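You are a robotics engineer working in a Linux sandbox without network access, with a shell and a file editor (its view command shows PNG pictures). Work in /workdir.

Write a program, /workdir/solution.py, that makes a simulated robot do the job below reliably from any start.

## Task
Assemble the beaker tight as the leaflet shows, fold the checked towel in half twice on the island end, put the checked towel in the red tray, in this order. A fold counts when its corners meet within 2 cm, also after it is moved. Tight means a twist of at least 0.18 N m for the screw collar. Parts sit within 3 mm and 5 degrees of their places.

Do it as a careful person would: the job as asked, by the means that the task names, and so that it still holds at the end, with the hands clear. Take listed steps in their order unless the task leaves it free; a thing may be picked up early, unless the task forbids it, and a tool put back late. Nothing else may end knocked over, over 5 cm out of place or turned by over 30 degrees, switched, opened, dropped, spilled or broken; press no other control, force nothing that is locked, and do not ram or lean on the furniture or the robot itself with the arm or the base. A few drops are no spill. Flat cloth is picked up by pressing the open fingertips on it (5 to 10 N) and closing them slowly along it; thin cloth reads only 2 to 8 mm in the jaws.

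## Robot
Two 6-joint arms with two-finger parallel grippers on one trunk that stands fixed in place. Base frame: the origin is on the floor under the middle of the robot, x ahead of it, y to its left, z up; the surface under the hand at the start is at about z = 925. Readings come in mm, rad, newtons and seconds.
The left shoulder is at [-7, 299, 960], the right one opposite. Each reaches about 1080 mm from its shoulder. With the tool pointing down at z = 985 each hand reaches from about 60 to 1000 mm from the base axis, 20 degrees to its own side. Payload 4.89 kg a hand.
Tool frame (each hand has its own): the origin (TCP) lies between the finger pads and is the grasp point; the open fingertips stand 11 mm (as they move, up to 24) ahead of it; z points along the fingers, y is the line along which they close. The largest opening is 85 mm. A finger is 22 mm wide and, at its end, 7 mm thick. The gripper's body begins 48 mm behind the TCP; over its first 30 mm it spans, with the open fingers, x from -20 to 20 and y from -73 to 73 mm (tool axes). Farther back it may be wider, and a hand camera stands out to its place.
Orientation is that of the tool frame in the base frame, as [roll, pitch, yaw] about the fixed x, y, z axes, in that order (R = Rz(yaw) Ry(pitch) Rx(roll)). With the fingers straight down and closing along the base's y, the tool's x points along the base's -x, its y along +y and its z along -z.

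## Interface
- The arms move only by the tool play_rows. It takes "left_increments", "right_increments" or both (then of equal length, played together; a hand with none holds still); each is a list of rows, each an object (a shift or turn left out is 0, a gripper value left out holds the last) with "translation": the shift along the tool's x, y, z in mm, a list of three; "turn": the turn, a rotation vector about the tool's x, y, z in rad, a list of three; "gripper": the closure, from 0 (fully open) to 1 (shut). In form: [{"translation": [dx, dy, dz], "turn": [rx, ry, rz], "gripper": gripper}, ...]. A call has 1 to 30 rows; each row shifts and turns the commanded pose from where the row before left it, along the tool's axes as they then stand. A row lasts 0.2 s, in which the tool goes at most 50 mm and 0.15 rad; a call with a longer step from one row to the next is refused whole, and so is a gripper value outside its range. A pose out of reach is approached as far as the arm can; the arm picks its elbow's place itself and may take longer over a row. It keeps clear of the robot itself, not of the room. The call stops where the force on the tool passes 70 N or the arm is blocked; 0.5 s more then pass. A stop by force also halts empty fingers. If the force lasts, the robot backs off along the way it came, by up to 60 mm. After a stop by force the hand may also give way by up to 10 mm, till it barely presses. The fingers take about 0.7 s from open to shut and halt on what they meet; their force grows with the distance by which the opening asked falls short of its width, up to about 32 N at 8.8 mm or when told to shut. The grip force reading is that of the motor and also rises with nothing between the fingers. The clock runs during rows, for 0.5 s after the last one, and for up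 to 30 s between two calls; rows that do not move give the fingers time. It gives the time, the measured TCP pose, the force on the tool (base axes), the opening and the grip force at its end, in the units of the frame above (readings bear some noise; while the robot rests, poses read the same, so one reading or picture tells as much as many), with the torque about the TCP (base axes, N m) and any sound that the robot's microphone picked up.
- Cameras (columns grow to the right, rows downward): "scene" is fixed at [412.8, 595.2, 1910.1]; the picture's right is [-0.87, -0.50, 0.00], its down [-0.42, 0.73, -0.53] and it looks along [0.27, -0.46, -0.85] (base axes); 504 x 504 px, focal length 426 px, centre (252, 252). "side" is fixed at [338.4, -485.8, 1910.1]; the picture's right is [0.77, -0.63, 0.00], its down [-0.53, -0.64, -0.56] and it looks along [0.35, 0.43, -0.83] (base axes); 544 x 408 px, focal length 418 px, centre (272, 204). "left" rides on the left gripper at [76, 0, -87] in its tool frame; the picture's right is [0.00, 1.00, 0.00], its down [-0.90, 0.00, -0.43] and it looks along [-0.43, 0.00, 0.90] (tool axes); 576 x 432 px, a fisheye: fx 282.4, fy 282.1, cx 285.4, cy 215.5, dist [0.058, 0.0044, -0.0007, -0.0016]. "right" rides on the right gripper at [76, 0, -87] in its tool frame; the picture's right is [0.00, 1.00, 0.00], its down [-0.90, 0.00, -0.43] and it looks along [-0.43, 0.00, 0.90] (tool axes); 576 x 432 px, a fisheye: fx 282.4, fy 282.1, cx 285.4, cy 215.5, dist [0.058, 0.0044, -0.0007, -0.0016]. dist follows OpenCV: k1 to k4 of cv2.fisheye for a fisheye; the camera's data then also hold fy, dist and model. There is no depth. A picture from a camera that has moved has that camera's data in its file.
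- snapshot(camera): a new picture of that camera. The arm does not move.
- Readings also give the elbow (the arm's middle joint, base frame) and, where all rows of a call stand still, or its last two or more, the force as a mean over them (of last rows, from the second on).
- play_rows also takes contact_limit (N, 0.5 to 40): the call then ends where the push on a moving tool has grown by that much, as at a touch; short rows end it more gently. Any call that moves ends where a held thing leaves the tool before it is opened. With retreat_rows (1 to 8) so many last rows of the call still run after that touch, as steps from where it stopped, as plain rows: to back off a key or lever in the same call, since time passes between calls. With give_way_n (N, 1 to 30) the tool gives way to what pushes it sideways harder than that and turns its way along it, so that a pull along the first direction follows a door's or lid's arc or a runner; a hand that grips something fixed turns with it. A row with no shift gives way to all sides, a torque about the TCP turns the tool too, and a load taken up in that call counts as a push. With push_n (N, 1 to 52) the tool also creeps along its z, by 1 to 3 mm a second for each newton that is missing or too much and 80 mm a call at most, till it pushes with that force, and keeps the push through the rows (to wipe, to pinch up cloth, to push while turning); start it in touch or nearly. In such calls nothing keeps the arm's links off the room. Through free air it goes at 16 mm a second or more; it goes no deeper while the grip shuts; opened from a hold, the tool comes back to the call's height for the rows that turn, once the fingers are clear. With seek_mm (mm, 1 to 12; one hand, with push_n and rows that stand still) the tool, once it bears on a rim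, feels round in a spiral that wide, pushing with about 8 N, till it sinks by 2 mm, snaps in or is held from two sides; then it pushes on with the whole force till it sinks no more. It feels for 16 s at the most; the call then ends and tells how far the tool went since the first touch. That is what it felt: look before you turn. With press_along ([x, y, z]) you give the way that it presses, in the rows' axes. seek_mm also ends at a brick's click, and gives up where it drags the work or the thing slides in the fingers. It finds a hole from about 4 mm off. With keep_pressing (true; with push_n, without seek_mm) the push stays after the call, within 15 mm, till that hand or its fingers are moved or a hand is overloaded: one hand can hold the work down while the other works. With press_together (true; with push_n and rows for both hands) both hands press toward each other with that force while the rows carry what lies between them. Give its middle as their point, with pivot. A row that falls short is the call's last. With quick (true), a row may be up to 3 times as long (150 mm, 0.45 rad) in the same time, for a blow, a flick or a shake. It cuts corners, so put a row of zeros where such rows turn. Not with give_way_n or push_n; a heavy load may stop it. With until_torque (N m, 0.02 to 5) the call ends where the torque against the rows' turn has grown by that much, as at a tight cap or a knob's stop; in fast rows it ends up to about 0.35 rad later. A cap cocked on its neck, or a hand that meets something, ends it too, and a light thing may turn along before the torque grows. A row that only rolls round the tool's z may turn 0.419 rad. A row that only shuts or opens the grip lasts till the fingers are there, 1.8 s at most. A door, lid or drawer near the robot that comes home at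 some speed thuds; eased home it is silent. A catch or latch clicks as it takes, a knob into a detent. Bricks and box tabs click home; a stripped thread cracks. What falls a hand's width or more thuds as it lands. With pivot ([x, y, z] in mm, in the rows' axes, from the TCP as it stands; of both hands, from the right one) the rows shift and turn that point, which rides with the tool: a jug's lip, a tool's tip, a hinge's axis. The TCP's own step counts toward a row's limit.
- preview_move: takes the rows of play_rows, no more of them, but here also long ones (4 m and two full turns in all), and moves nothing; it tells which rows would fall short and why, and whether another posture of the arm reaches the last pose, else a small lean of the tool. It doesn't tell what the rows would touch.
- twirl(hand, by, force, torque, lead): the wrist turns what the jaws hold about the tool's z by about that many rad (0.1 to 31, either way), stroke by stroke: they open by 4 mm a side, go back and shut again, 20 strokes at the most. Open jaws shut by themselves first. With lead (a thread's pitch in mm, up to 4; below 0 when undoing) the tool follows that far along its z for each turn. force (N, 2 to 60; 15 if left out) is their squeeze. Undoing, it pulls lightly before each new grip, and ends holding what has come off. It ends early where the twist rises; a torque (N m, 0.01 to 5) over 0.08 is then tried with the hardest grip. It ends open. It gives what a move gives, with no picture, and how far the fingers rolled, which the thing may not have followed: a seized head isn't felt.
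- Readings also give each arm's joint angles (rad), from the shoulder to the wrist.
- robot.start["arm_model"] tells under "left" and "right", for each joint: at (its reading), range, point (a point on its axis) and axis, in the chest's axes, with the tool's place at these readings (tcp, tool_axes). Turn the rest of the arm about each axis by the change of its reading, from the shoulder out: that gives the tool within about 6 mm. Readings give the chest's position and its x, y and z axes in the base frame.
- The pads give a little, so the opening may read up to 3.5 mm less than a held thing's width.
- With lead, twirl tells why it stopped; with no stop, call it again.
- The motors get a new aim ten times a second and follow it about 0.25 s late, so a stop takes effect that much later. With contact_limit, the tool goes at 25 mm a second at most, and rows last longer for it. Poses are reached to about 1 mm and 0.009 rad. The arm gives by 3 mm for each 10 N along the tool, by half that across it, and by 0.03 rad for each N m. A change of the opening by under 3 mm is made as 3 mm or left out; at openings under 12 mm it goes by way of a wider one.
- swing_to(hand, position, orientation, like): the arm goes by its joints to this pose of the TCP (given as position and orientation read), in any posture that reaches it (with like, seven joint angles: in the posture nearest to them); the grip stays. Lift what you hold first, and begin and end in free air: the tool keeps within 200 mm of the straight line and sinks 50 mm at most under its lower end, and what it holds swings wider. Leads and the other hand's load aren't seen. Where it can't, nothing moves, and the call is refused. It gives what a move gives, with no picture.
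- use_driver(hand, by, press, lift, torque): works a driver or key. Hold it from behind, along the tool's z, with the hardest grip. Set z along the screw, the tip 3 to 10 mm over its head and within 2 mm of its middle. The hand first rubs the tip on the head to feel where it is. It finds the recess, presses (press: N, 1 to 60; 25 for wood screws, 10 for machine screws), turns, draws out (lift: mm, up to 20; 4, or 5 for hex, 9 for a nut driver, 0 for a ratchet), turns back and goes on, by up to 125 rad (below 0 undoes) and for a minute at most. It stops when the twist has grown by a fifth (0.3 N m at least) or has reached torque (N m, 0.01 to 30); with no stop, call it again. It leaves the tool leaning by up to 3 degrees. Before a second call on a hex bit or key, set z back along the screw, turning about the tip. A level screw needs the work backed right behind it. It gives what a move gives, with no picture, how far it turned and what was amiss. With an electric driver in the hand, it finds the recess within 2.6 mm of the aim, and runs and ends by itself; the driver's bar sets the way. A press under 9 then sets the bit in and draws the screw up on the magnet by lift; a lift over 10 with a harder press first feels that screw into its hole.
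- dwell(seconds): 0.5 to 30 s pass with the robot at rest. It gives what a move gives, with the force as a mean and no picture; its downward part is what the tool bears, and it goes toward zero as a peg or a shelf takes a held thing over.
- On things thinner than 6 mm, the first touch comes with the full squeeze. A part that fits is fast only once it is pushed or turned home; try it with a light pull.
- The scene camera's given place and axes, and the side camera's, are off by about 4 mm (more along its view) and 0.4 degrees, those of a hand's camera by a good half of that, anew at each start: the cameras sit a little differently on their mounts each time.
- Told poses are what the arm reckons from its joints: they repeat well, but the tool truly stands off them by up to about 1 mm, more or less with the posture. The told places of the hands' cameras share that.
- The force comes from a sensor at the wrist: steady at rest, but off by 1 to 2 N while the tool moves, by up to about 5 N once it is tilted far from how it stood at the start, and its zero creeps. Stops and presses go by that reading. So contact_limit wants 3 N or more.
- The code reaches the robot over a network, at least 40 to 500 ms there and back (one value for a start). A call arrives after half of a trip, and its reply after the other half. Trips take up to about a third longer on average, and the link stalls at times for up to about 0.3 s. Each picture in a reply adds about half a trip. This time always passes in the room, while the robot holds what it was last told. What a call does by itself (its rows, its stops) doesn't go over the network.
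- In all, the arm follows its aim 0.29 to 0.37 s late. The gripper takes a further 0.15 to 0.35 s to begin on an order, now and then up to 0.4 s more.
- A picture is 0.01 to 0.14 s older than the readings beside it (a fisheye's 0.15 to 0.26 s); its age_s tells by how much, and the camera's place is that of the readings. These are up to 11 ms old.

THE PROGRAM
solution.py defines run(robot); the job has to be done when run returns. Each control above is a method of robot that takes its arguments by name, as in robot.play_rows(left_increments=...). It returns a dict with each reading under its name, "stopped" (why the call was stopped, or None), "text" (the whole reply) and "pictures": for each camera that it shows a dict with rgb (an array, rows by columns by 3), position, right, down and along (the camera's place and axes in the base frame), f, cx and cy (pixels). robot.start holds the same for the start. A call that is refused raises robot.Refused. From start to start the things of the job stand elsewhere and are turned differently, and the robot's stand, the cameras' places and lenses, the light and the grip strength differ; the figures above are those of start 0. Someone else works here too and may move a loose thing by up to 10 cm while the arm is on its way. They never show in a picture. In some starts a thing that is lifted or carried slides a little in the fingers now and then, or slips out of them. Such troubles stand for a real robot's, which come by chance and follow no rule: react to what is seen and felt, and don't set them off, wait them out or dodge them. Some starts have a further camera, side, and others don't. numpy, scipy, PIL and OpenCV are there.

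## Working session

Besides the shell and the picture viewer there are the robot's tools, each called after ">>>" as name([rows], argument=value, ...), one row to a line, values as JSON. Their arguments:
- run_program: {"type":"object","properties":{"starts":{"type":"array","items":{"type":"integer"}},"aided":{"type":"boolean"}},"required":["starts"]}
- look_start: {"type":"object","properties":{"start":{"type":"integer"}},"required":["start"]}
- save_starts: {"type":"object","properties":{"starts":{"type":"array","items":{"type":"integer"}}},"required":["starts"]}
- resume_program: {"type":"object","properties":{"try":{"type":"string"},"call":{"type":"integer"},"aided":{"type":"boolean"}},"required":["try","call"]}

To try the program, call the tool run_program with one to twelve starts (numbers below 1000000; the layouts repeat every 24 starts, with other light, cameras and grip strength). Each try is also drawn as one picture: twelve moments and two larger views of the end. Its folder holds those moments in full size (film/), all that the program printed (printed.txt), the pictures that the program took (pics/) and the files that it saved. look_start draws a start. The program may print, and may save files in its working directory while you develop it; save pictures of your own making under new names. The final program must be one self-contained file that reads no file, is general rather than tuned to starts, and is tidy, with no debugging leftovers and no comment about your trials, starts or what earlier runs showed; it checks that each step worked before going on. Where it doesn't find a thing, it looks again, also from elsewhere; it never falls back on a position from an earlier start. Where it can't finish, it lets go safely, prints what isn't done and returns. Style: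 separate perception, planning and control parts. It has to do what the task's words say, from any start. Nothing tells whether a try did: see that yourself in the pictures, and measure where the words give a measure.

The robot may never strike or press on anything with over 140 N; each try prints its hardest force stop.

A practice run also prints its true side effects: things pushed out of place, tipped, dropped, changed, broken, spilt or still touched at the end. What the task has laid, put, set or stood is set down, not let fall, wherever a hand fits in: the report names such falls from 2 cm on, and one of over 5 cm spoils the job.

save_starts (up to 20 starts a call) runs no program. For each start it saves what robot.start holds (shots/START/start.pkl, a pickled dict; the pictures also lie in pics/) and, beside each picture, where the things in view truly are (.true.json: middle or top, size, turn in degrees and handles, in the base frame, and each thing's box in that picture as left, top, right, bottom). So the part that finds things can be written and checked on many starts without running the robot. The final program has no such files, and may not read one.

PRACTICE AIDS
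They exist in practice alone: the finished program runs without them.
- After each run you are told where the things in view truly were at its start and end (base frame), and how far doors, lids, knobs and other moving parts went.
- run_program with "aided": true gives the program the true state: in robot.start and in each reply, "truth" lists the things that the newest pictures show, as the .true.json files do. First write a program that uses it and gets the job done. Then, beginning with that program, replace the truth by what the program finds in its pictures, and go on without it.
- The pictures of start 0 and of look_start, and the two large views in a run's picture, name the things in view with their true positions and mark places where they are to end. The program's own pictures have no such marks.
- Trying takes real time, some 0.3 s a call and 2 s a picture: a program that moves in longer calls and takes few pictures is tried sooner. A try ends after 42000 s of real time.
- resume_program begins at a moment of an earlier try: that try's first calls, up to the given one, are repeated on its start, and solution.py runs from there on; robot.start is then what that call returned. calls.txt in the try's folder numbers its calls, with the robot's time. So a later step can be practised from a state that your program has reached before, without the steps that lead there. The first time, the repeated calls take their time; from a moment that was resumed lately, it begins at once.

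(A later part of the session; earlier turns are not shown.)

View /workdir/v/a.png

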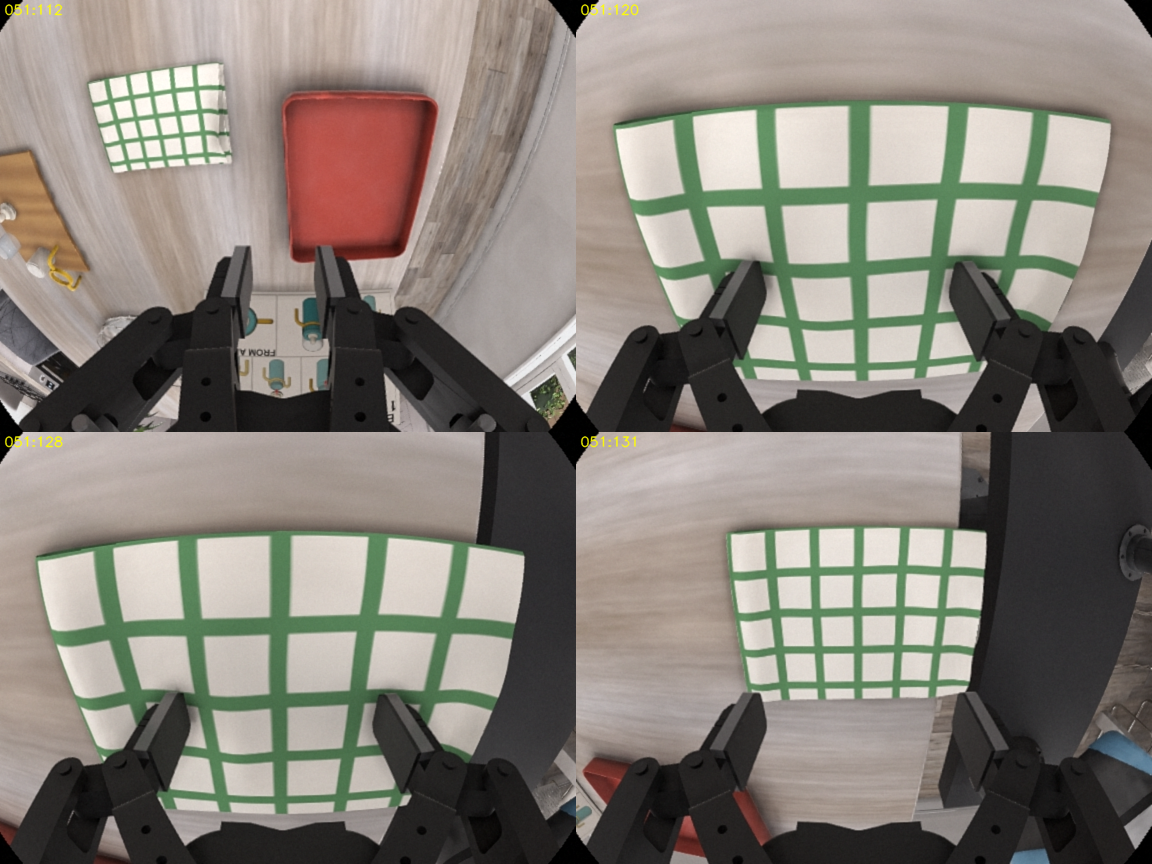

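```bash
cd /workdir; ls; ls dev dev/src; wc -l dev/src/*.py dev/lab.py
```

```text
build.sh
dev
montage.py
pics
runs
shots
solution.py
start0
tl.sh
v
dev:
ba.pkl
ba.py
base0.py
cam.py
collect_body.py
debug.py
debug_towel.py
ed.py
lab.py
lib.py
m.py
pics.py
poses.pkl
queue.txt
resume.txt
src
t1.py
t10.py
t11.py
t2.py
t3.py
t4.py
t5.py
t6.py
t7.py
t8.py
t9.py
tw.sh
x1.py
x2.py
x3.py
x4.py
x5.py
xr.py
xt.py
zoom.py

dev/src:
a_head.py
b0_shapes.py
b1_view.py
b2_parts.py
b3_flat.py
c0_arm.py
c1_grips.py
c2_folds.py
d0_hand.py
d1_beaker.py
d2_towel.py
e_job.py
   84 dev/src/a_head.py
   92 dev/src/b0_shapes.py
  205 dev/src/b1_view.py
  127 dev/src/b2_parts.py
  165 dev/src/b3_flat.py
   51 dev/src/c0_arm.py
  201 dev/src/c1_grips.py
  107 dev/src/c2_folds.py
  133 dev/src/d0_hand.py
  338 dev/src/d1_beaker.py
  169 dev/src/d2_towel.py
   11 dev/src/e_job.py
  218 dev/lab.py
 1901 total
```

```bash
cd /workdir; cat dev/lab.py
```

```text
hand = rig.left
def corners(): return np.array(_T['checked towel']['own_corners'])
def state(tag, look=True):
    if look: hand.look()
    C = corners(); t = _T['checked towel']
    msg = f"{tag}: gap {norm(C[:, None] - C).max():.0f} rel {(C[:3] - C[3]).astype(int).tolist()} z3 {C[3, 2] - TABLE:.0f} top {t['top_z'] - TABLE:.0f} open {t['lies_open']} w {hand.opening:.1f}"
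    DEBUG(msg); return msg
def tips():
    return [round(float(hand.pose(np.array([0, s * hand.opening / 2, tip_ahead(hand.opening)]))[2] - TABLE), 1) for s in (-1, 1)]
def felt(tag): DEBUG(tag, 'w', hand.opening, 'tips', tips(), 'F', hand.read('ft_force'), 'M', hand.read('moment') * 1000)
def frame():
    """the corner stack, and the ways along the long and the short edge"""
    towel = find_towel([hand.look()]); DEBUG(towel)
    fw, lf, C = towel.forward, towel.leftward, corners()
    c = at_height(C.mean(0), TABLE); c += fw * ((C - c) @ fw).max() + lf * ((C - c) @ lf).max()
    return c, -lf, -fw
def take(point, inward, side, w, push=10, lean=0.0, layers=4, step=5.0):
    hand.set_opening(w)
    job.go(hand, tips_at(point, 60, inward, side, lean))
    hand.move(tips_at(point, 25, inward, side, lean), step=10)
    hand.trim(tips_at(point, 22, inward, side, lean))
    hand.move(tips_at(point, 4 + layers - tip_ahead(0) + tip_ahead(w), inward, side, lean), step=8)
    hand.play([STILL] * 6, push_n=push); felt('pressed'); hand.look()
    shares = np.linspace(closure(w), 1, int(w / step) + 1)[1:]
    hand.play([{'gripper': s} for s in shares] + [STILL] * 2, push_n=push); felt('closed')
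    hand.set_opening(0)
def spread(w, push=6, step=5.0):
    hand.play([STILL] * 6, push_n=push); felt('down')
    shares = np.linspace(closure(hand.opening), closure(w), int(w / step) + 1)[1:]
    hand.play([{'gripper': s} for s in shares] + [STILL] * 2, push_n=push); felt('spread')
def both(back, inset, w, push=10, slant=0.0, wide=None, push2=6, lean=0.0, swap=False, step=5.0):
    c, long, short = frame(); job.park(rig.right); state('start', False)
    far = c + 210 * long + 148 * short
    if swap: long, short = short, long
    inward = np.cos(slant) * long + np.sin(slant) * short
    point = c + inset * short + (back + w / 2) * inward
    side = -1
    take(point, inward, side, w, push, lean, step=step); print(state('shut'))
    trail = far - point; h = norm(trail)
    at = lambda a, z: tips_at(point + a * trail, z, inward, side)
    hand.move(at(0, 35), step=8); state('35')
    hand.move(*[at(a, z * h) for a, z in ((0.3, 0.62), (0.7, 1.0), (0.85, 1.35))], step=12); print(state('hang'))
    if norm(corners()[:, None] - corners()).max() > 70: return
    hand.move(*[at(a, z * h) for a, z in ((1, 1.35), (1, 1.12), (0.845, 0.96), (0.44, 0.65), (0.1, 0.28))], at(0, 10), step=10); state('laid')
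    spread(wide or w, push2); state('spread')
    hand.rise(120); print(state('end'))
def chord(s, w=84, push=8, step=4.0, side=None, follow=0.0, low=10):
    c, long, short = frame(); job.park(rig.right); state('start', False)
    far = c + 210 * long + 148 * short
    d, e = unit(long + short), unit(long - short)
    point = c + s * d
    side = side or (1 if np.cross(Z, e) @ d > 0 else -1)      # camera over the cloth
    take(point, e, side, w, push, 0.0, layers=2, step=step); print(state('shut'))
    if hand.opening < 0.8: return
    trail = far - point; h = norm(trail)
    at = lambda a, z: tips_at(point + a * trail, z, e, side)
    hand.move(at(0, 35), step=8); state('35')
    hand.move(*[at(a, z * h) for a, z in ((0.3, 0.62), (0.7, 1.0), (0.85, 1.35))], step=12); print(state('hang'))
    if norm(corners()[:, None] - corners()).max() > 70: return
    hand.move(*[at(a, z * h) for a, z in ((1, 1.35), (1, 1.12), (0.845, 0.96), (0.44, 0.65), (0.1, 0.28))], at(-0.1, low), step=10); state('laid')
    hand.set_opening(70); state('open')
    hand.rise(100); print(state('end'))
def astride(point, inward, side, height, w, drop, w0, hand=hand):
    """inner fingertip at the point, outer one lower by drop"""
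    R = tips_at(point, 0, inward, side, drop / max(w, 30)).R
    inner = R @ [0, np.sign(R[:, 1] @ inward) * w / 2, tip_ahead(w0)]
    return Pose(at_height(point, TABLE + height) - inner, R)
def share(inward, hand=hand):
    """load on the inner finger minus that on the outer one"""
    F, M = hand.read('ft_force'), 1000 * hand.read('moment')
    M = M - np.cross(tip_ahead(hand.opening) * hand.pose.axis, F)
    return (M @ np.cross(inward, Z)) / (hand.opening / 2 + 3)
def sweep_in(edge, inward, side, w, drop, push=12, out=4, slide=0.0, stages=1, want=0.0, hand=hand, step=3.3):
    point = edge + (w - out) * inward
    A = lambda h, o=w, d=None, back=0: astride(point - back * inward, inward, side, h, o, drop if d is None else d, w, hand)
    hand.set_opening(w); job.go(hand, A(60)); hand.move(A(28), step=10); hand.trim(A(24)); hand.move(A(6 + drop), step=8)
    hand.play([STILL] * 7, push_n=push); felt('pressed'); DEBUG('share', share(inward, hand))
    for _ in range(4):
        off = share(inward, hand) - want
        if abs(off) < 0.3 * push: break
        new = drop + np.clip(0.1 * off, -1, 1)
        hand.play(rows_along([A(0), A(0, d=new)]) + [STILL] * 4, push_n=push); drop = new
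        felt('leaned'); DEBUG('share', share(inward, hand), 'drop', drop)
    hand.look()
    ws = np.r_[np.linspace(w, 12, int((w - 12) / step) + 1), 5]
    rows = rows_along([A(0, o, back=slide * (w - o)) for o in ws])
    rows = [dict(row, gripper=closure(o if o > 6 else 0)) for row, o in zip(rows, ws[1:])]
    for part in np.array_split(np.arange(len(rows)), stages):
        hand.play([rows[k] for k in part] + [STILL] * 2, push_n=push); felt('closing'); DEBUG('share', share(inward, hand))
        if stages > 1: state('stage')
    hand.set_opening(0)
    return point - slide * (w - 5) * inward
def tip(w=80, drop=3.0, slant=np.pi / 4, inset=0, lay=True, flip=True, stroke=None, low=14, **k):
    c, long, short = frame(); job.park(rig.right); state('start', False)
    far = c + 210 * long + 148 * short
    inward = np.cos(slant) * long + np.sin(slant) * short
    point = sweep_in(c + inset * short, inward, -1, w, drop, **k); print(state('shut'))
    trail = far - (c + inset * short + (w - 4) * inward); h = norm(trail)
    at = lambda p, z: tips_at(p, z, inward, -1)
    hand.move(at(point, 35), step=8); state('35')
    hand.move(*[at(point + a * trail, z * h) for a, z in ((0.3, 0.62), (0.7, 1.0), (0.85, 1.35))], step=12); print(state('hang'))
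    if norm(corners()[:, None] - corners()).max() > 70 or not lay: return
    top = point + 0.85 * trail
    if flip: trail = trail - 2 * (trail @ inward) * inward; top = top + 120 * -Y * 0
    end = top - trail if not flip else top - 0.5 * trail
    hand.move(*[at(end + a * trail, z * h) for a, z in ((1, 1.35), (1, 1.12), (0.845, 0.96), (0.44, 0.65), (0.1, 0.28))], at(end, low), step=10); state('laid')
    hand.set_opening(30); state('open')
    way = inward if flip else -inward
    hand.move(at(end + (stroke or w + 10) * way, low), step=8); state('stroked')
    hand.rise(100); print(state('end'))
def end(w=50, inset=65, drop=3.0, opening=36, stroke=20, low=12, iron=True, **k):
    c, long, short = frame(); job.park(rig.right); s0 = state('start', False)
    point = sweep_in(c + inset * short, long, -1, w, drop, **k); state('shut')
    h = 210 - (w - 4)
    at = lambda a, z: tips_at(point + a * h * long, z, long, -1)
    hand.move(at(0, 30), step=8); state('30')
    hand.move(*[at(a, z * h) for a, z in ((0.3, 0.62), (0.7, 1.0), (0.9, 1.45))], step=12); s1 = state('hang')
    if norm(corners()[:, None] - corners()).max() > 90: print(s0, s1); return
    hand.move(*[at(a + 0.2, z * h) for a, z in ((1, 1.45), (1, 1.15), (0.845, 0.96), (0.44, 0.65), (0.1, 0.28))], at(0.1, low), step=10); state('laid')
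    hand.set_opening(opening); state('open')
    hand.move(at(0.1 - stroke / h, low), step=8); state('stroked')
    hand.rise(100); s2 = state('end')
    print(s0[:50], '|', s1[:13], '|', s2)
def trailer(hitch, heading_, path, L=140, step=12):
    """hitch points and headings along a polyline"""
    out, rear = [], hitch - L * heading_
    for goal in path:
        n = int(norm(goal - hitch) / step) + 1
        for p in np.linspace(hitch, goal, n + 1)[1:]:
            h = unit((p - rear) * [1, 1, 0]); rear = p - L * h; out.append((p, h))
        hitch = goal
    return out
def crease(w=44, drop=2.8, inset=75, **k):
    towel = find_towel([hand.look()]); job.park(rig.right); s0 = state('start', False)
    fw, lf = towel.forward, towel.leftward
    point = sweep_in(at_height(towel.corners[1], TABLE) - inset * fw, lf, k.pop('side', 1), w, drop, **k); state('shut')
    return s0, point, lf
def tow(**k):
    side = k.get('side', 1)
    s0, point, lf = crease(**k)
    tray = scene.tray; a = long_axis(tray); b = np.cross(Z, a); T = at_height(tray.centre, TABLE)
    hand.move(tips_at(point, 14, lf, side), step=6); state('up')
    P = lambda x, y, z: at_height(T + x * a + y * b, TABLE + z)
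    me = at_height(point, TABLE + 14)
    legs = [[me + [60, -50, 0], me + [140, -20, 0], me + [150, 70, 0]], [me + [90, 150, 0], me + [0, 180, 0]], [P(-250, -120, 14), P(-260, 20, 14), P(-235, 90, 14)],
            [P(-180, 85, 45), P(-120, 45, 55)], [P(-30, 10, 55)], [P(50, 0, 55)], [P(95, 0, 40), P(100, 0, 18)]]
    h = -lf
    for leg in legs:
        way = trailer(me, h, leg); me, h = way[-1]
        hand.move(*[tips_at(p, p[2] - TABLE, -d, side) for p, d in way], step=13); DEBUG('at', me, h, hand.joints); state('leg')
    hand.set_opening(40); state('open')
    hand.move(hand.pose.shifted(20 * h), step=8); hand.rise(120); print(s0[:50], '|', state('end'))
def reach_of(z): return np.interp(z, [14, 55, 80, 100, 120, 150], [132, 121, 111, 100, 87, 62])
def held(side=-1):
    return tips_of(hand.pose), -unit(np.cross(side * hand.pose.R[:, 0], Z) * [1, 1, 0])
def haul(pivot, angle, z, keys, side=-1, step=10):
    """keys: (pivot, angle, height); the hitch stands ahead of the pivot"""
    poses = []
    for p2, a2, z2 in keys:
        n = int(max(norm(p2 - pivot) / step, abs(a2 - angle) * 120 / step, abs(z2 - z) / step)) + 1
        for s in np.arange(1, n + 1) / n:
            p, a, h = pivot + s * (p2 - pivot), angle + s * (a2 - angle), z + s * (z2 - z)
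            poses.append(tips_at(p + reach_of(h) * heading(a), h, -heading(a), side))
        pivot, angle, z = p2, a2, z2
    hand.move(*poses, step=2 * step); state(f'haul {np.degrees(angle):.0f} {z}')
    return pivot, angle, z
def side_entry(high=90, spin=14, inner=100, back=55):
    me, h = held(); a0 = np.arctan2(h[1], h[0])
    tray = scene.tray; a = long_axis(tray); b = np.cross(Z, a); T = at_height(tray.centre, TABLE); at = np.arctan2(a[1], a[0])
    S = (me - reach_of(14) * h, a0, 14)
    gate = T - back * a - 260 * b
    S = haul(*S, [(S[0] + 40 * h, a0, spin), (gate + [0, -40, 0], at, spin), (gate, at + np.pi / 2, spin)])
    S = haul(*S, [(gate, at + np.pi / 2, high)])
    S = haul(*S, [(T - back * a - 120 * b, at + np.pi / 2, high)])
    S = haul(*S, [(T - back * a, at + np.pi / 2, inner)])
    S = haul(*S, [(T - back * a, at, inner)])
    S = haul(*S, [(T - 48 * a, at, 18)])
    hand.set_opening(36); hand.rise(120); print(state('end'))
def smooth(ahead, aside, by, lateral=0.0, push=3, w=60, floor=4):
    """press on the top layer at a place measured from the bottom corner, and slide"""
    tray = scene.tray; a = long_axis(tray); b = np.cross(Z, a)
    hand.look(); spot = at_height(corners()[3], TABLE) + ahead * a - aside * b
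    hand.set_opening(w)
    pose = lambda z: tips_at(spot, z - tip_ahead(0) + tip_ahead(w), b, -1)
    job.go(hand, pose(60)); hand.move(pose(floor + 12), step=8)
    hand.play([STILL] * 10, push_n=push); felt('on'); state('pressed')
    n = int(np.hypot(by, lateral) / 3) + 1
    hand.play([{'translation': list(hand.pose.R.T @ (-by * a + lateral * b) / n)}] * n + [STILL] * 2, push_n=push); felt('slid'); state('slid')
    hand.rise(60); print(state('smoothed'))
def edge_x(): return _EDGE
def previews(xe=275):
    for tilt in (35, 45, 60):
        for yaw in (0, -30):
            out = []
            for y in (-50, 50, 150, 250):
                R = pointing_down(np.radians(yaw), np.radians(tilt)) @ turned(np.pi / 2 * Z)
                ok = ''
                for flip in (0, np.pi):
                    g = Pose(np.array([xe - 60, y, TABLE - 5.0]), R @ turned(flip * Z))
                    r = rig.robot.preview_move(left_increments=rows_along([hand.pose, Pose(at_height(g.p + 100 * X, 1100), g.R), g]))
                    DEBUG(tilt, yaw, y, flip, hand.arm.solve(g, 0.05)); print(r['text'][:300].replace('\n', ' '), file=_LOG)
def slide(centre, goal, turn, push=7, yaw=0.0, w=WIDEST, floor=0):
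    hand.set_opening(w)
    pose = lambda p, a, z: Pose(at_height(p, TABLE + z + tip_ahead(w)), pointing_down(a))
    job.go(hand, pose(centre, yaw, 60)); hand.move(pose(centre, yaw, 12 + floor), step=10)
    hand.play([STILL] * 9, push_n=push); felt('on')
    n = int(max(norm(goal - centre) / 9, abs(turn) / 0.08)) + 1
    rows = rows_along([pose(centre + s * (goal - centre), yaw + s * turn, 0) for s in np.linspace(0, 1, n + 1)])
    hand.play(rows + [STILL] * 2, push_n=push); felt('slid'); state('slid')
    hand.rise(120)
def to_edge(xe=275, over=35, y=80):
    towel = find_towel([hand.look()]); job.park(rig.right); state('start', False)
    a = np.arctan2(towel.forward[1], towel.forward[0]); c = at_height(towel.centre, TABLE)
    mid = np.array([xe + 170, y, TABLE])
    slide(c, mid, np.pi / 2 - a, yaw=a - np.pi / 2 * 0)
    DEBUG(corners()[3], 'meant', mid + [-105, 75, 0])
    slide(mid, np.array([xe + 105 - over, y, TABLE]), 0, yaw=np.pi / 2)
    print(state('at edge'), corners()[3])
```

```bash
cd /workdir; cat dev/src/a_head.py dev/src/c0_arm.py dev/src/c2_folds.py dev/src/d0_hand.py dev/src/e_job.py
```

```text
"""Assemble the beaker, fold the checked towel in half twice and lay it in the red tray.

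Lengths are in mm, angles in rad and forces in N; places are in the base frame unless said otherwise.
The parts of the file: shapes, perception, planning, control, and the job itself.
"""
from dataclasses import dataclass, field

import cv2
import numpy as np
from scipy import ndimage
from scipy.spatial.transform import Rotation

X, Y, Z = np.eye(3)
TABLE = 925.0


class Trouble(Exception):
    """A step that did not work."""


def unit(v):
    v = np.asarray(v, float)
    return v / (np.linalg.norm(v, axis=-1, keepdims=True) + 1e-12)


def norm(v):
    return np.linalg.norm(v, axis=-1)


def turned(rotvec):
    return cv2.Rodrigues(np.asarray(rotvec, float))[0]


def rotvec(R):
    return Rotation.from_matrix(R).as_rotvec()


def angle_between(a, b):
    return float(np.arccos(np.clip(unit(a) @ unit(b), -1, 1)))


def turn_onto(a, b):
    """The smallest rotation that takes the direction a to the direction b."""
    axis = np.cross(a, b)
    return turned(unit(axis if norm(axis) > 1e-9 else np.cross(a, [0.6, 0.8, 0])) * angle_between(a, b))


def heading(angle):
    return np.array([np.cos(angle), np.sin(angle), 0.0])


def at_height(point, z):
    return np.array([point[0], point[1], z], float)


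@dataclass
class Pose:
    p: np.ndarray
    R: np.ndarray = field(default_factory=lambda: np.eye(3))

    def __call__(self, points):
        return np.asarray(points, float) @ self.R.T + self.p

    def __matmul__(self, other):
        return Pose(self(other.p), self.R @ other.R)

    def inverse(self):
        return Pose(-self.R.T @ self.p, self.R.T)

    def shifted(self, by):
        return Pose(self.p + by, self.R)

    def toward(self, other, share):
        return Pose(self.p + share * (other.p - self.p), self.R @ turned(share * rotvec(self.R.T @ other.R)))

    @property
    def axis(self):
        return self.R[:, 2]


def pointing_down(yaw=0.0, pitch=0.0):
    """Tool axes with the camera behind the fingers as seen along yaw, and the fingers pitched forward."""
    return turned(yaw * Z) @ turned(-pitch * Y) @ np.diag([-1.0, 1.0, -1.0])



# ======================================================================================================
# Planning
# ======================================================================================================

class ArmModel:
    """The joints of one arm, to tell beforehand where its tool can go."""

    def __init__(self, start, side):
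        model = start['arm_model'][side]
        self.used = norm(np.array(model['axis'])) > 0.5
        chest = Pose(np.array(start['chest position'], float), np.array(start['chest axes'], float).T)
        self.axes = unit(np.array(model['axis'])[self.used] @ chest.R.T)
        self.points = chest(np.array(model['point'])[self.used])
        self.rest = np.array(model['at'])[self.used]
        self.low, self.high = np.array(model['range'])[self.used].T
        self.tool = Pose(chest(model['tcp']), Rotation.from_euler('xyz', start[side + '_orientation']).as_matrix())

    def forward(self, joints):
        """The tool's pose, and each joint's point and axis."""
        frame, points, axes = Pose(np.zeros(3)), [], []
        for point, axis, angle in zip(self.points, self.axes, joints - self.rest):
            points.append(frame(point))
            axes.append(frame.R @ axis)
            R = turned(axis * angle)
            frame = frame @ Pose(point - R @ point, R)
        return frame @ self.tool, np.array(points), np.array(axes)

    def solve(self, pose, spare=0.2):
        """Joint angles for a pose in the arm's usual posture, or None where they'd come near a limit."""
        joints = self.rest.copy()
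        for _ in range(40):
            tool, points, axes = self.forward(joints)
            joints[-1] += axes[-1] @ tool.axis * np.arctan2(tool.R[:, 1] @ pose.R[:, 0] - tool.R[:, 0] @ pose.R[:, 1],
                                                            tool.R[:, 0] @ pose.R[:, 0] + tool.R[:, 1] @ pose.R[:, 1])
            joints[-1] = (joints[-1] + np.pi) % (2 * np.pi) - np.pi
            tool, points, axes = self.forward(joints)
            error = np.r_[pose.p - tool.p, 300 * rotvec(pose.R @ tool.R.T)]
            if norm(error) < 0.3:
                inside = np.all(joints > self.low + spare) and np.all(joints < self.high - spare)
                return joints if inside else None
            slopes = np.vstack([np.cross(axes, tool.p - points).T, 300 * axes.T])
            step = np.linalg.solve(slopes.T @ slopes + 25 * np.eye(6), slopes.T @ error)
            joints[:-1] = np.clip(joints + step / max(1, 2.5 * np.abs(step).max()), self.low, self.high)[:-1]
            joints[-1] += step[-1]
        return None

    def reaches(self, *poses):
        return all(self.solve(pose) is not None for pose in poses)



def tips_at(point, height, inward, side, lean=0.0):
    """The tool pose with the shut fingertips at a height over a point, closing along inward.

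    The camera is on the left (side 1) or the right (side -1) as seen along inward; a lean lowers the outer finger.
    """
    left = np.cross(Z, inward)
    R = turned(-lean * left) @ np.c_[side * left, np.cross(-Z, side * left), -Z]
    return Pose(at_height(point, TABLE + height) - tip_ahead(0) * R[:, 2], R)


def tips_of(tool):
    return at_height(tool(tip_ahead(0) * Z), TABLE)


def within_reach(tool, arm):
    """The pose itself or, where it is too far off, with the hand leaning back about the fingertips."""
    tips, across = Pose(tool(tip_ahead(0) * Z)), unit(np.cross(tool.p - arm.points[0], Z))
    for lean in np.arange(0, 0.8, 0.12):
        leaning = tips @ Pose(np.zeros(3), turned(lean * across)) @ tips.inverse() @ tool
        if arm.reaches(leaning):
            return leaning
    raise Trouble('a place for the towel is out of reach')


@dataclass
class Pinch:
    """Where a hand takes the towel: by an edge, so far along it from a corner, with the outer finger just outside.

    across and along are the ways of the two edges from that corner. A slant turns the fingers from across to along.
    """
    corner: np.ndarray
    across: np.ndarray
    along: np.ndarray
    inset: float
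    side: int
    opening: float
    layers: int
    slant: float = 0.0

    @property
    def inward(self):
        return np.cos(self.slant) * self.across + np.sin(self.slant) * self.along

    @property
    def taken(self):
        """How much cloth lies between the fingers."""
        return self.opening - 4

    @property
    def point(self):
        return self.corner + self.inset * self.along + self.taken * self.inward

    def pose(self, height, ahead=0.0):
        return tips_at(self.point + ahead * self.inward, height, self.inward, self.side)

    def astride(self, height, opening=None):
        """The pose with the inner fingertip over the point, and the outer one lower by the cloth's thickness."""
        opening = opening or self.opening
        lean = (1.2 + 1.2 * self.layers) / max(opening, 30)
        R = tips_at(self.point, 0, self.inward, self.side, lean).R
        inner = R @ [0, np.sign(R[:, 1] @ self.inward) * opening / 2, tip_ahead(self.opening)]
        return Pose(at_height(self.point, TABLE + height) - inner, R)


def rising(length):
    """The first half of a fold's arc as (way, height) pairs, for so long a run of cloth from the fingers."""
    return length * np.array([(0.04, 0.19), (0.22, 0.36), (0.5, 0.444)])


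def landing(length, height):
    """The second half of the arc, the way counted from its end."""
    return [(-0.225 * length, 0.265 * length), (-15, height + 18), (0, height)]


class Transfer:
    """The way of the twice folded towel into the tray.

    It hangs by its four corners, and is laid with its other face up, so that the pinched tips can be stroked out.
    """

    LIFTING = [(0, 0.19), (0.3, 0.62), (0.7, 1.0), (0.85, 1.35)]
    LAYING = [(1, 1.35), (1, 1.12), (0.845, 0.96), (0.44, 0.65), (0.1, 0.28), (0, 0.085)]

    def __init__(self, pinch):
        self.pinch = pinch
        self.diagonal = TOWEL_SIZE[1] / 2 * pinch.across + TOWEL_SIZE[0] / 2 * pinch.along

    def flipped(self, way):
        return way - 2 * (way @ self.pinch.inward) * self.pinch.inward

    def poses(self, shares, trail):
        """Tool poses for pairs of a way toward the opposite corner and a height, as shares of the hanging length."""
        pinch = self.pinch
        return [tips_at(pinch.point + way * trail, height * norm(trail), pinch.inward, pinch.side) for way, height in shares]

    def lifting(self):
        return self.poses(self.LIFTING, self.pinch.corner + self.diagonal - self.pinch.point)

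    def laying(self, tray):
        pinch = self.pinch
        corner = pinch.corner - pinch.point
        middle = pinch.point + self.flipped(corner + self.diagonal / 2 - 5 * (pinch.along - pinch.across))
        turn = turn_onto(self.flipped(pinch.across), long_axis(tray))
        motion = Pose(at_height(tray.centre, 0), turn) @ Pose(-at_height(middle, 0))
        return [motion @ pose for pose in self.poses(self.LAYING, self.flipped(corner + self.diagonal))]

# ======================================================================================================
# Control
# ======================================================================================================

STILL = {}


def closure(opening):
    return float(np.clip(1 - opening / WIDEST, 0, 1))


def rows_along(poses):
    return [{'translation': (a.R.T @ (b.p - a.p)).tolist(), 'turn': rotvec(a.R.T @ b.R).tolist()}
            for a, b in zip(poses, poses[1:])]


class Rig:
    """The robot: both hands, and its latest readings."""

    def __init__(self, robot):
        self.robot, self.reading, self.sounds = robot, robot.start, ''
        self.left, self.right = Hand(self, 'left'), Hand(self, 'right')

    def play(self, rows, **options):
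        """Play rows, given by hand. Tells whether they ran to their end."""
        for first in range(0, max(map(len, rows.values())), 30):
            chunks = {hand.side + '_increments': some[first:first + 30] for hand, some in rows.items()}
            self.reading = self.robot.play_rows(**chunks, **options)
            self.sounds += ' '.join(line for line in self.reading['text'].splitlines() if line.startswith('heard'))
            if self.reading['stopped']:
                return False
        return True

    def follow(self, ways, step=45.0, **options):
        """Take hands through equally long lists of poses, in straight lines and in time with each other."""
        paths = {hand: [hand.pose] for hand in ways}
        for goals in zip(*ways.values()):
            legs = [(path[-1], goal) for path, goal in zip(paths.values(), goals)]
            count = max(max(norm(b.p - a.p) / step, norm(rotvec(a.R.T @ b.R)) / 0.12) for a, b in legs) // 1 + 1
            for path, (a, b) in zip(paths.values(), legs):
                path += [a.toward(b, share) for share in np.arange(1, count + 1) / count]
        return self.play({hand: rows_along(path) + [STILL] for hand, path in paths.items()}, **options)

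    def set_openings(self, hands, opening):
        self.play({hand: [{'gripper': closure(opening)}] for hand in hands})


class Hand:
    """One arm with its gripper and its camera."""

    def __init__(self, rig, side):
        self.rig, self.side, self.arm = rig, side, ArmModel(rig.reading, side)
        self.mount = self.cast = None

    def read(self, name):
        return np.array(self.rig.reading[f'{self.side}_{name}'], float)

    @property
    def pose(self):
        return Pose(self.read('position'), Rotation.from_euler('xyz', self.read('orientation')).as_matrix())

    @property
    def opening(self):
        return float(self.read('grip_width'))

    @property
    def joints(self):
        return self.read('joint angles')[self.arm.used]

    def play(self, rows, **options):
        return self.rig.play({self: rows}, **options)

    def move(self, *poses, step=45.0, **options):
        return self.rig.follow({self: poses}, step, **options)

    def rise(self, distance):
        return self.move(self.pose.shifted(distance * Z), step=20)

    def trim(self, goal):
        """Take up what a move has left over."""
        for _ in range(3):
            if norm(goal.p - self.pose.p) > 0.3 or norm(rotvec(goal.R.T @ self.pose.R)) > 0.004:
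                self.move(goal)

    def travel(self, goal, height=0.0, step=45.0):
        """Go to a pose by way of a height, turning the way that the joints allow."""
        start, ends = self.pose, (self.joints, self.arm.solve(goal, 0.05))
        if ends[1] is None:
            raise Trouble('a pose is out of reach')
        first, last = (at_height(pose.p, max(pose.p[2], height)) for pose in (start, goal))
        while last[2] > goal.p[2] and self.arm.solve(Pose(last, goal.R), 0.05) is None:
            last = last + 15 * unit(at_height(self.arm.points[0] - last, 0))
        turning = np.abs(ends[1] - ends[0])[[0, -1]].sum() + angle_between(start.axis, goal.axis)
        shares = np.linspace(0, 1, int(max(norm(last - first) / step, turning / 0.13)) + 2)
        turns = [Rotation.from_matrix(self.arm.forward(ends[0] + s * (ends[1] - ends[0]))[0].R) for s in shares]
        across = [Pose(first + s * (last - first), R.as_matrix()) for s, R in zip(shares[1:-1], turns[1:-1])]
        if not self.move(Pose(first, start.R), *across, Pose(last, goal.R), goal, step=step):
            raise Trouble('a move was stopped: ' + self.rig.reading['stopped'])

    def go(self, goal, obstacles, carried=None, step=45.0):
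        """Travel to a pose over whatever stands in the way; carried are the points of a load, in the tool frame."""
        body = np.vstack(gripper_pieces(self.opening) + ([] if carried is None else [carried]))
        hang = max(-(body @ pose.R[2]).min() for pose in (self.pose, self.pose.toward(goal, 0.5), goal))
        self.travel(goal, cruising_height(self.pose.p, goal.p, hang, obstacles), step)

    def press(self, force, count=6):
        """Press straight down, for so many rows. The push stays on until the next one changes it."""
        self.play([STILL] * count, push_n=force, press_along=list(self.pose.R.T @ -Z))

    def ease(self):
        self.press(1, 8)

    def set_opening(self, opening):
        self.rig.set_openings([self], opening)

    def look(self):
        self.play([STILL])
        picture = self.rig.robot.snapshot(camera=self.side)['pictures'][self.side]
        return View(picture, self.pose, self.opening, self.mount, self.cast)

    def calibrate(self, goal):
        """Learn the camera's mounting and colours, over the bare island."""
        self.set_opening(WIDEST)
        for back in (0, 40, 80):
            self.travel(goal.shifted(-back * X), self.pose.p[2])
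            view = self.look()
            mount, support = calibrate(view)
            if support > 0.6:
                self.mount, self.cast = mount, view.cast
                return
        raise Trouble(f'the {self.side} camera does not show its fingers')



# ======================================================================================================
# The job
# ======================================================================================================

def run(robot):
    rig, scene = Rig(robot), Scene()
    rig.left.calibrate(Pose(np.array([430.0, 330, 1230]), pointing_down(0, 0.15)))
    rig.right.calibrate(Pose(np.array([470.0, -330, 1230]), pointing_down(0, 0.15)))
    Assembler(rig.right, scene).assemble()
```

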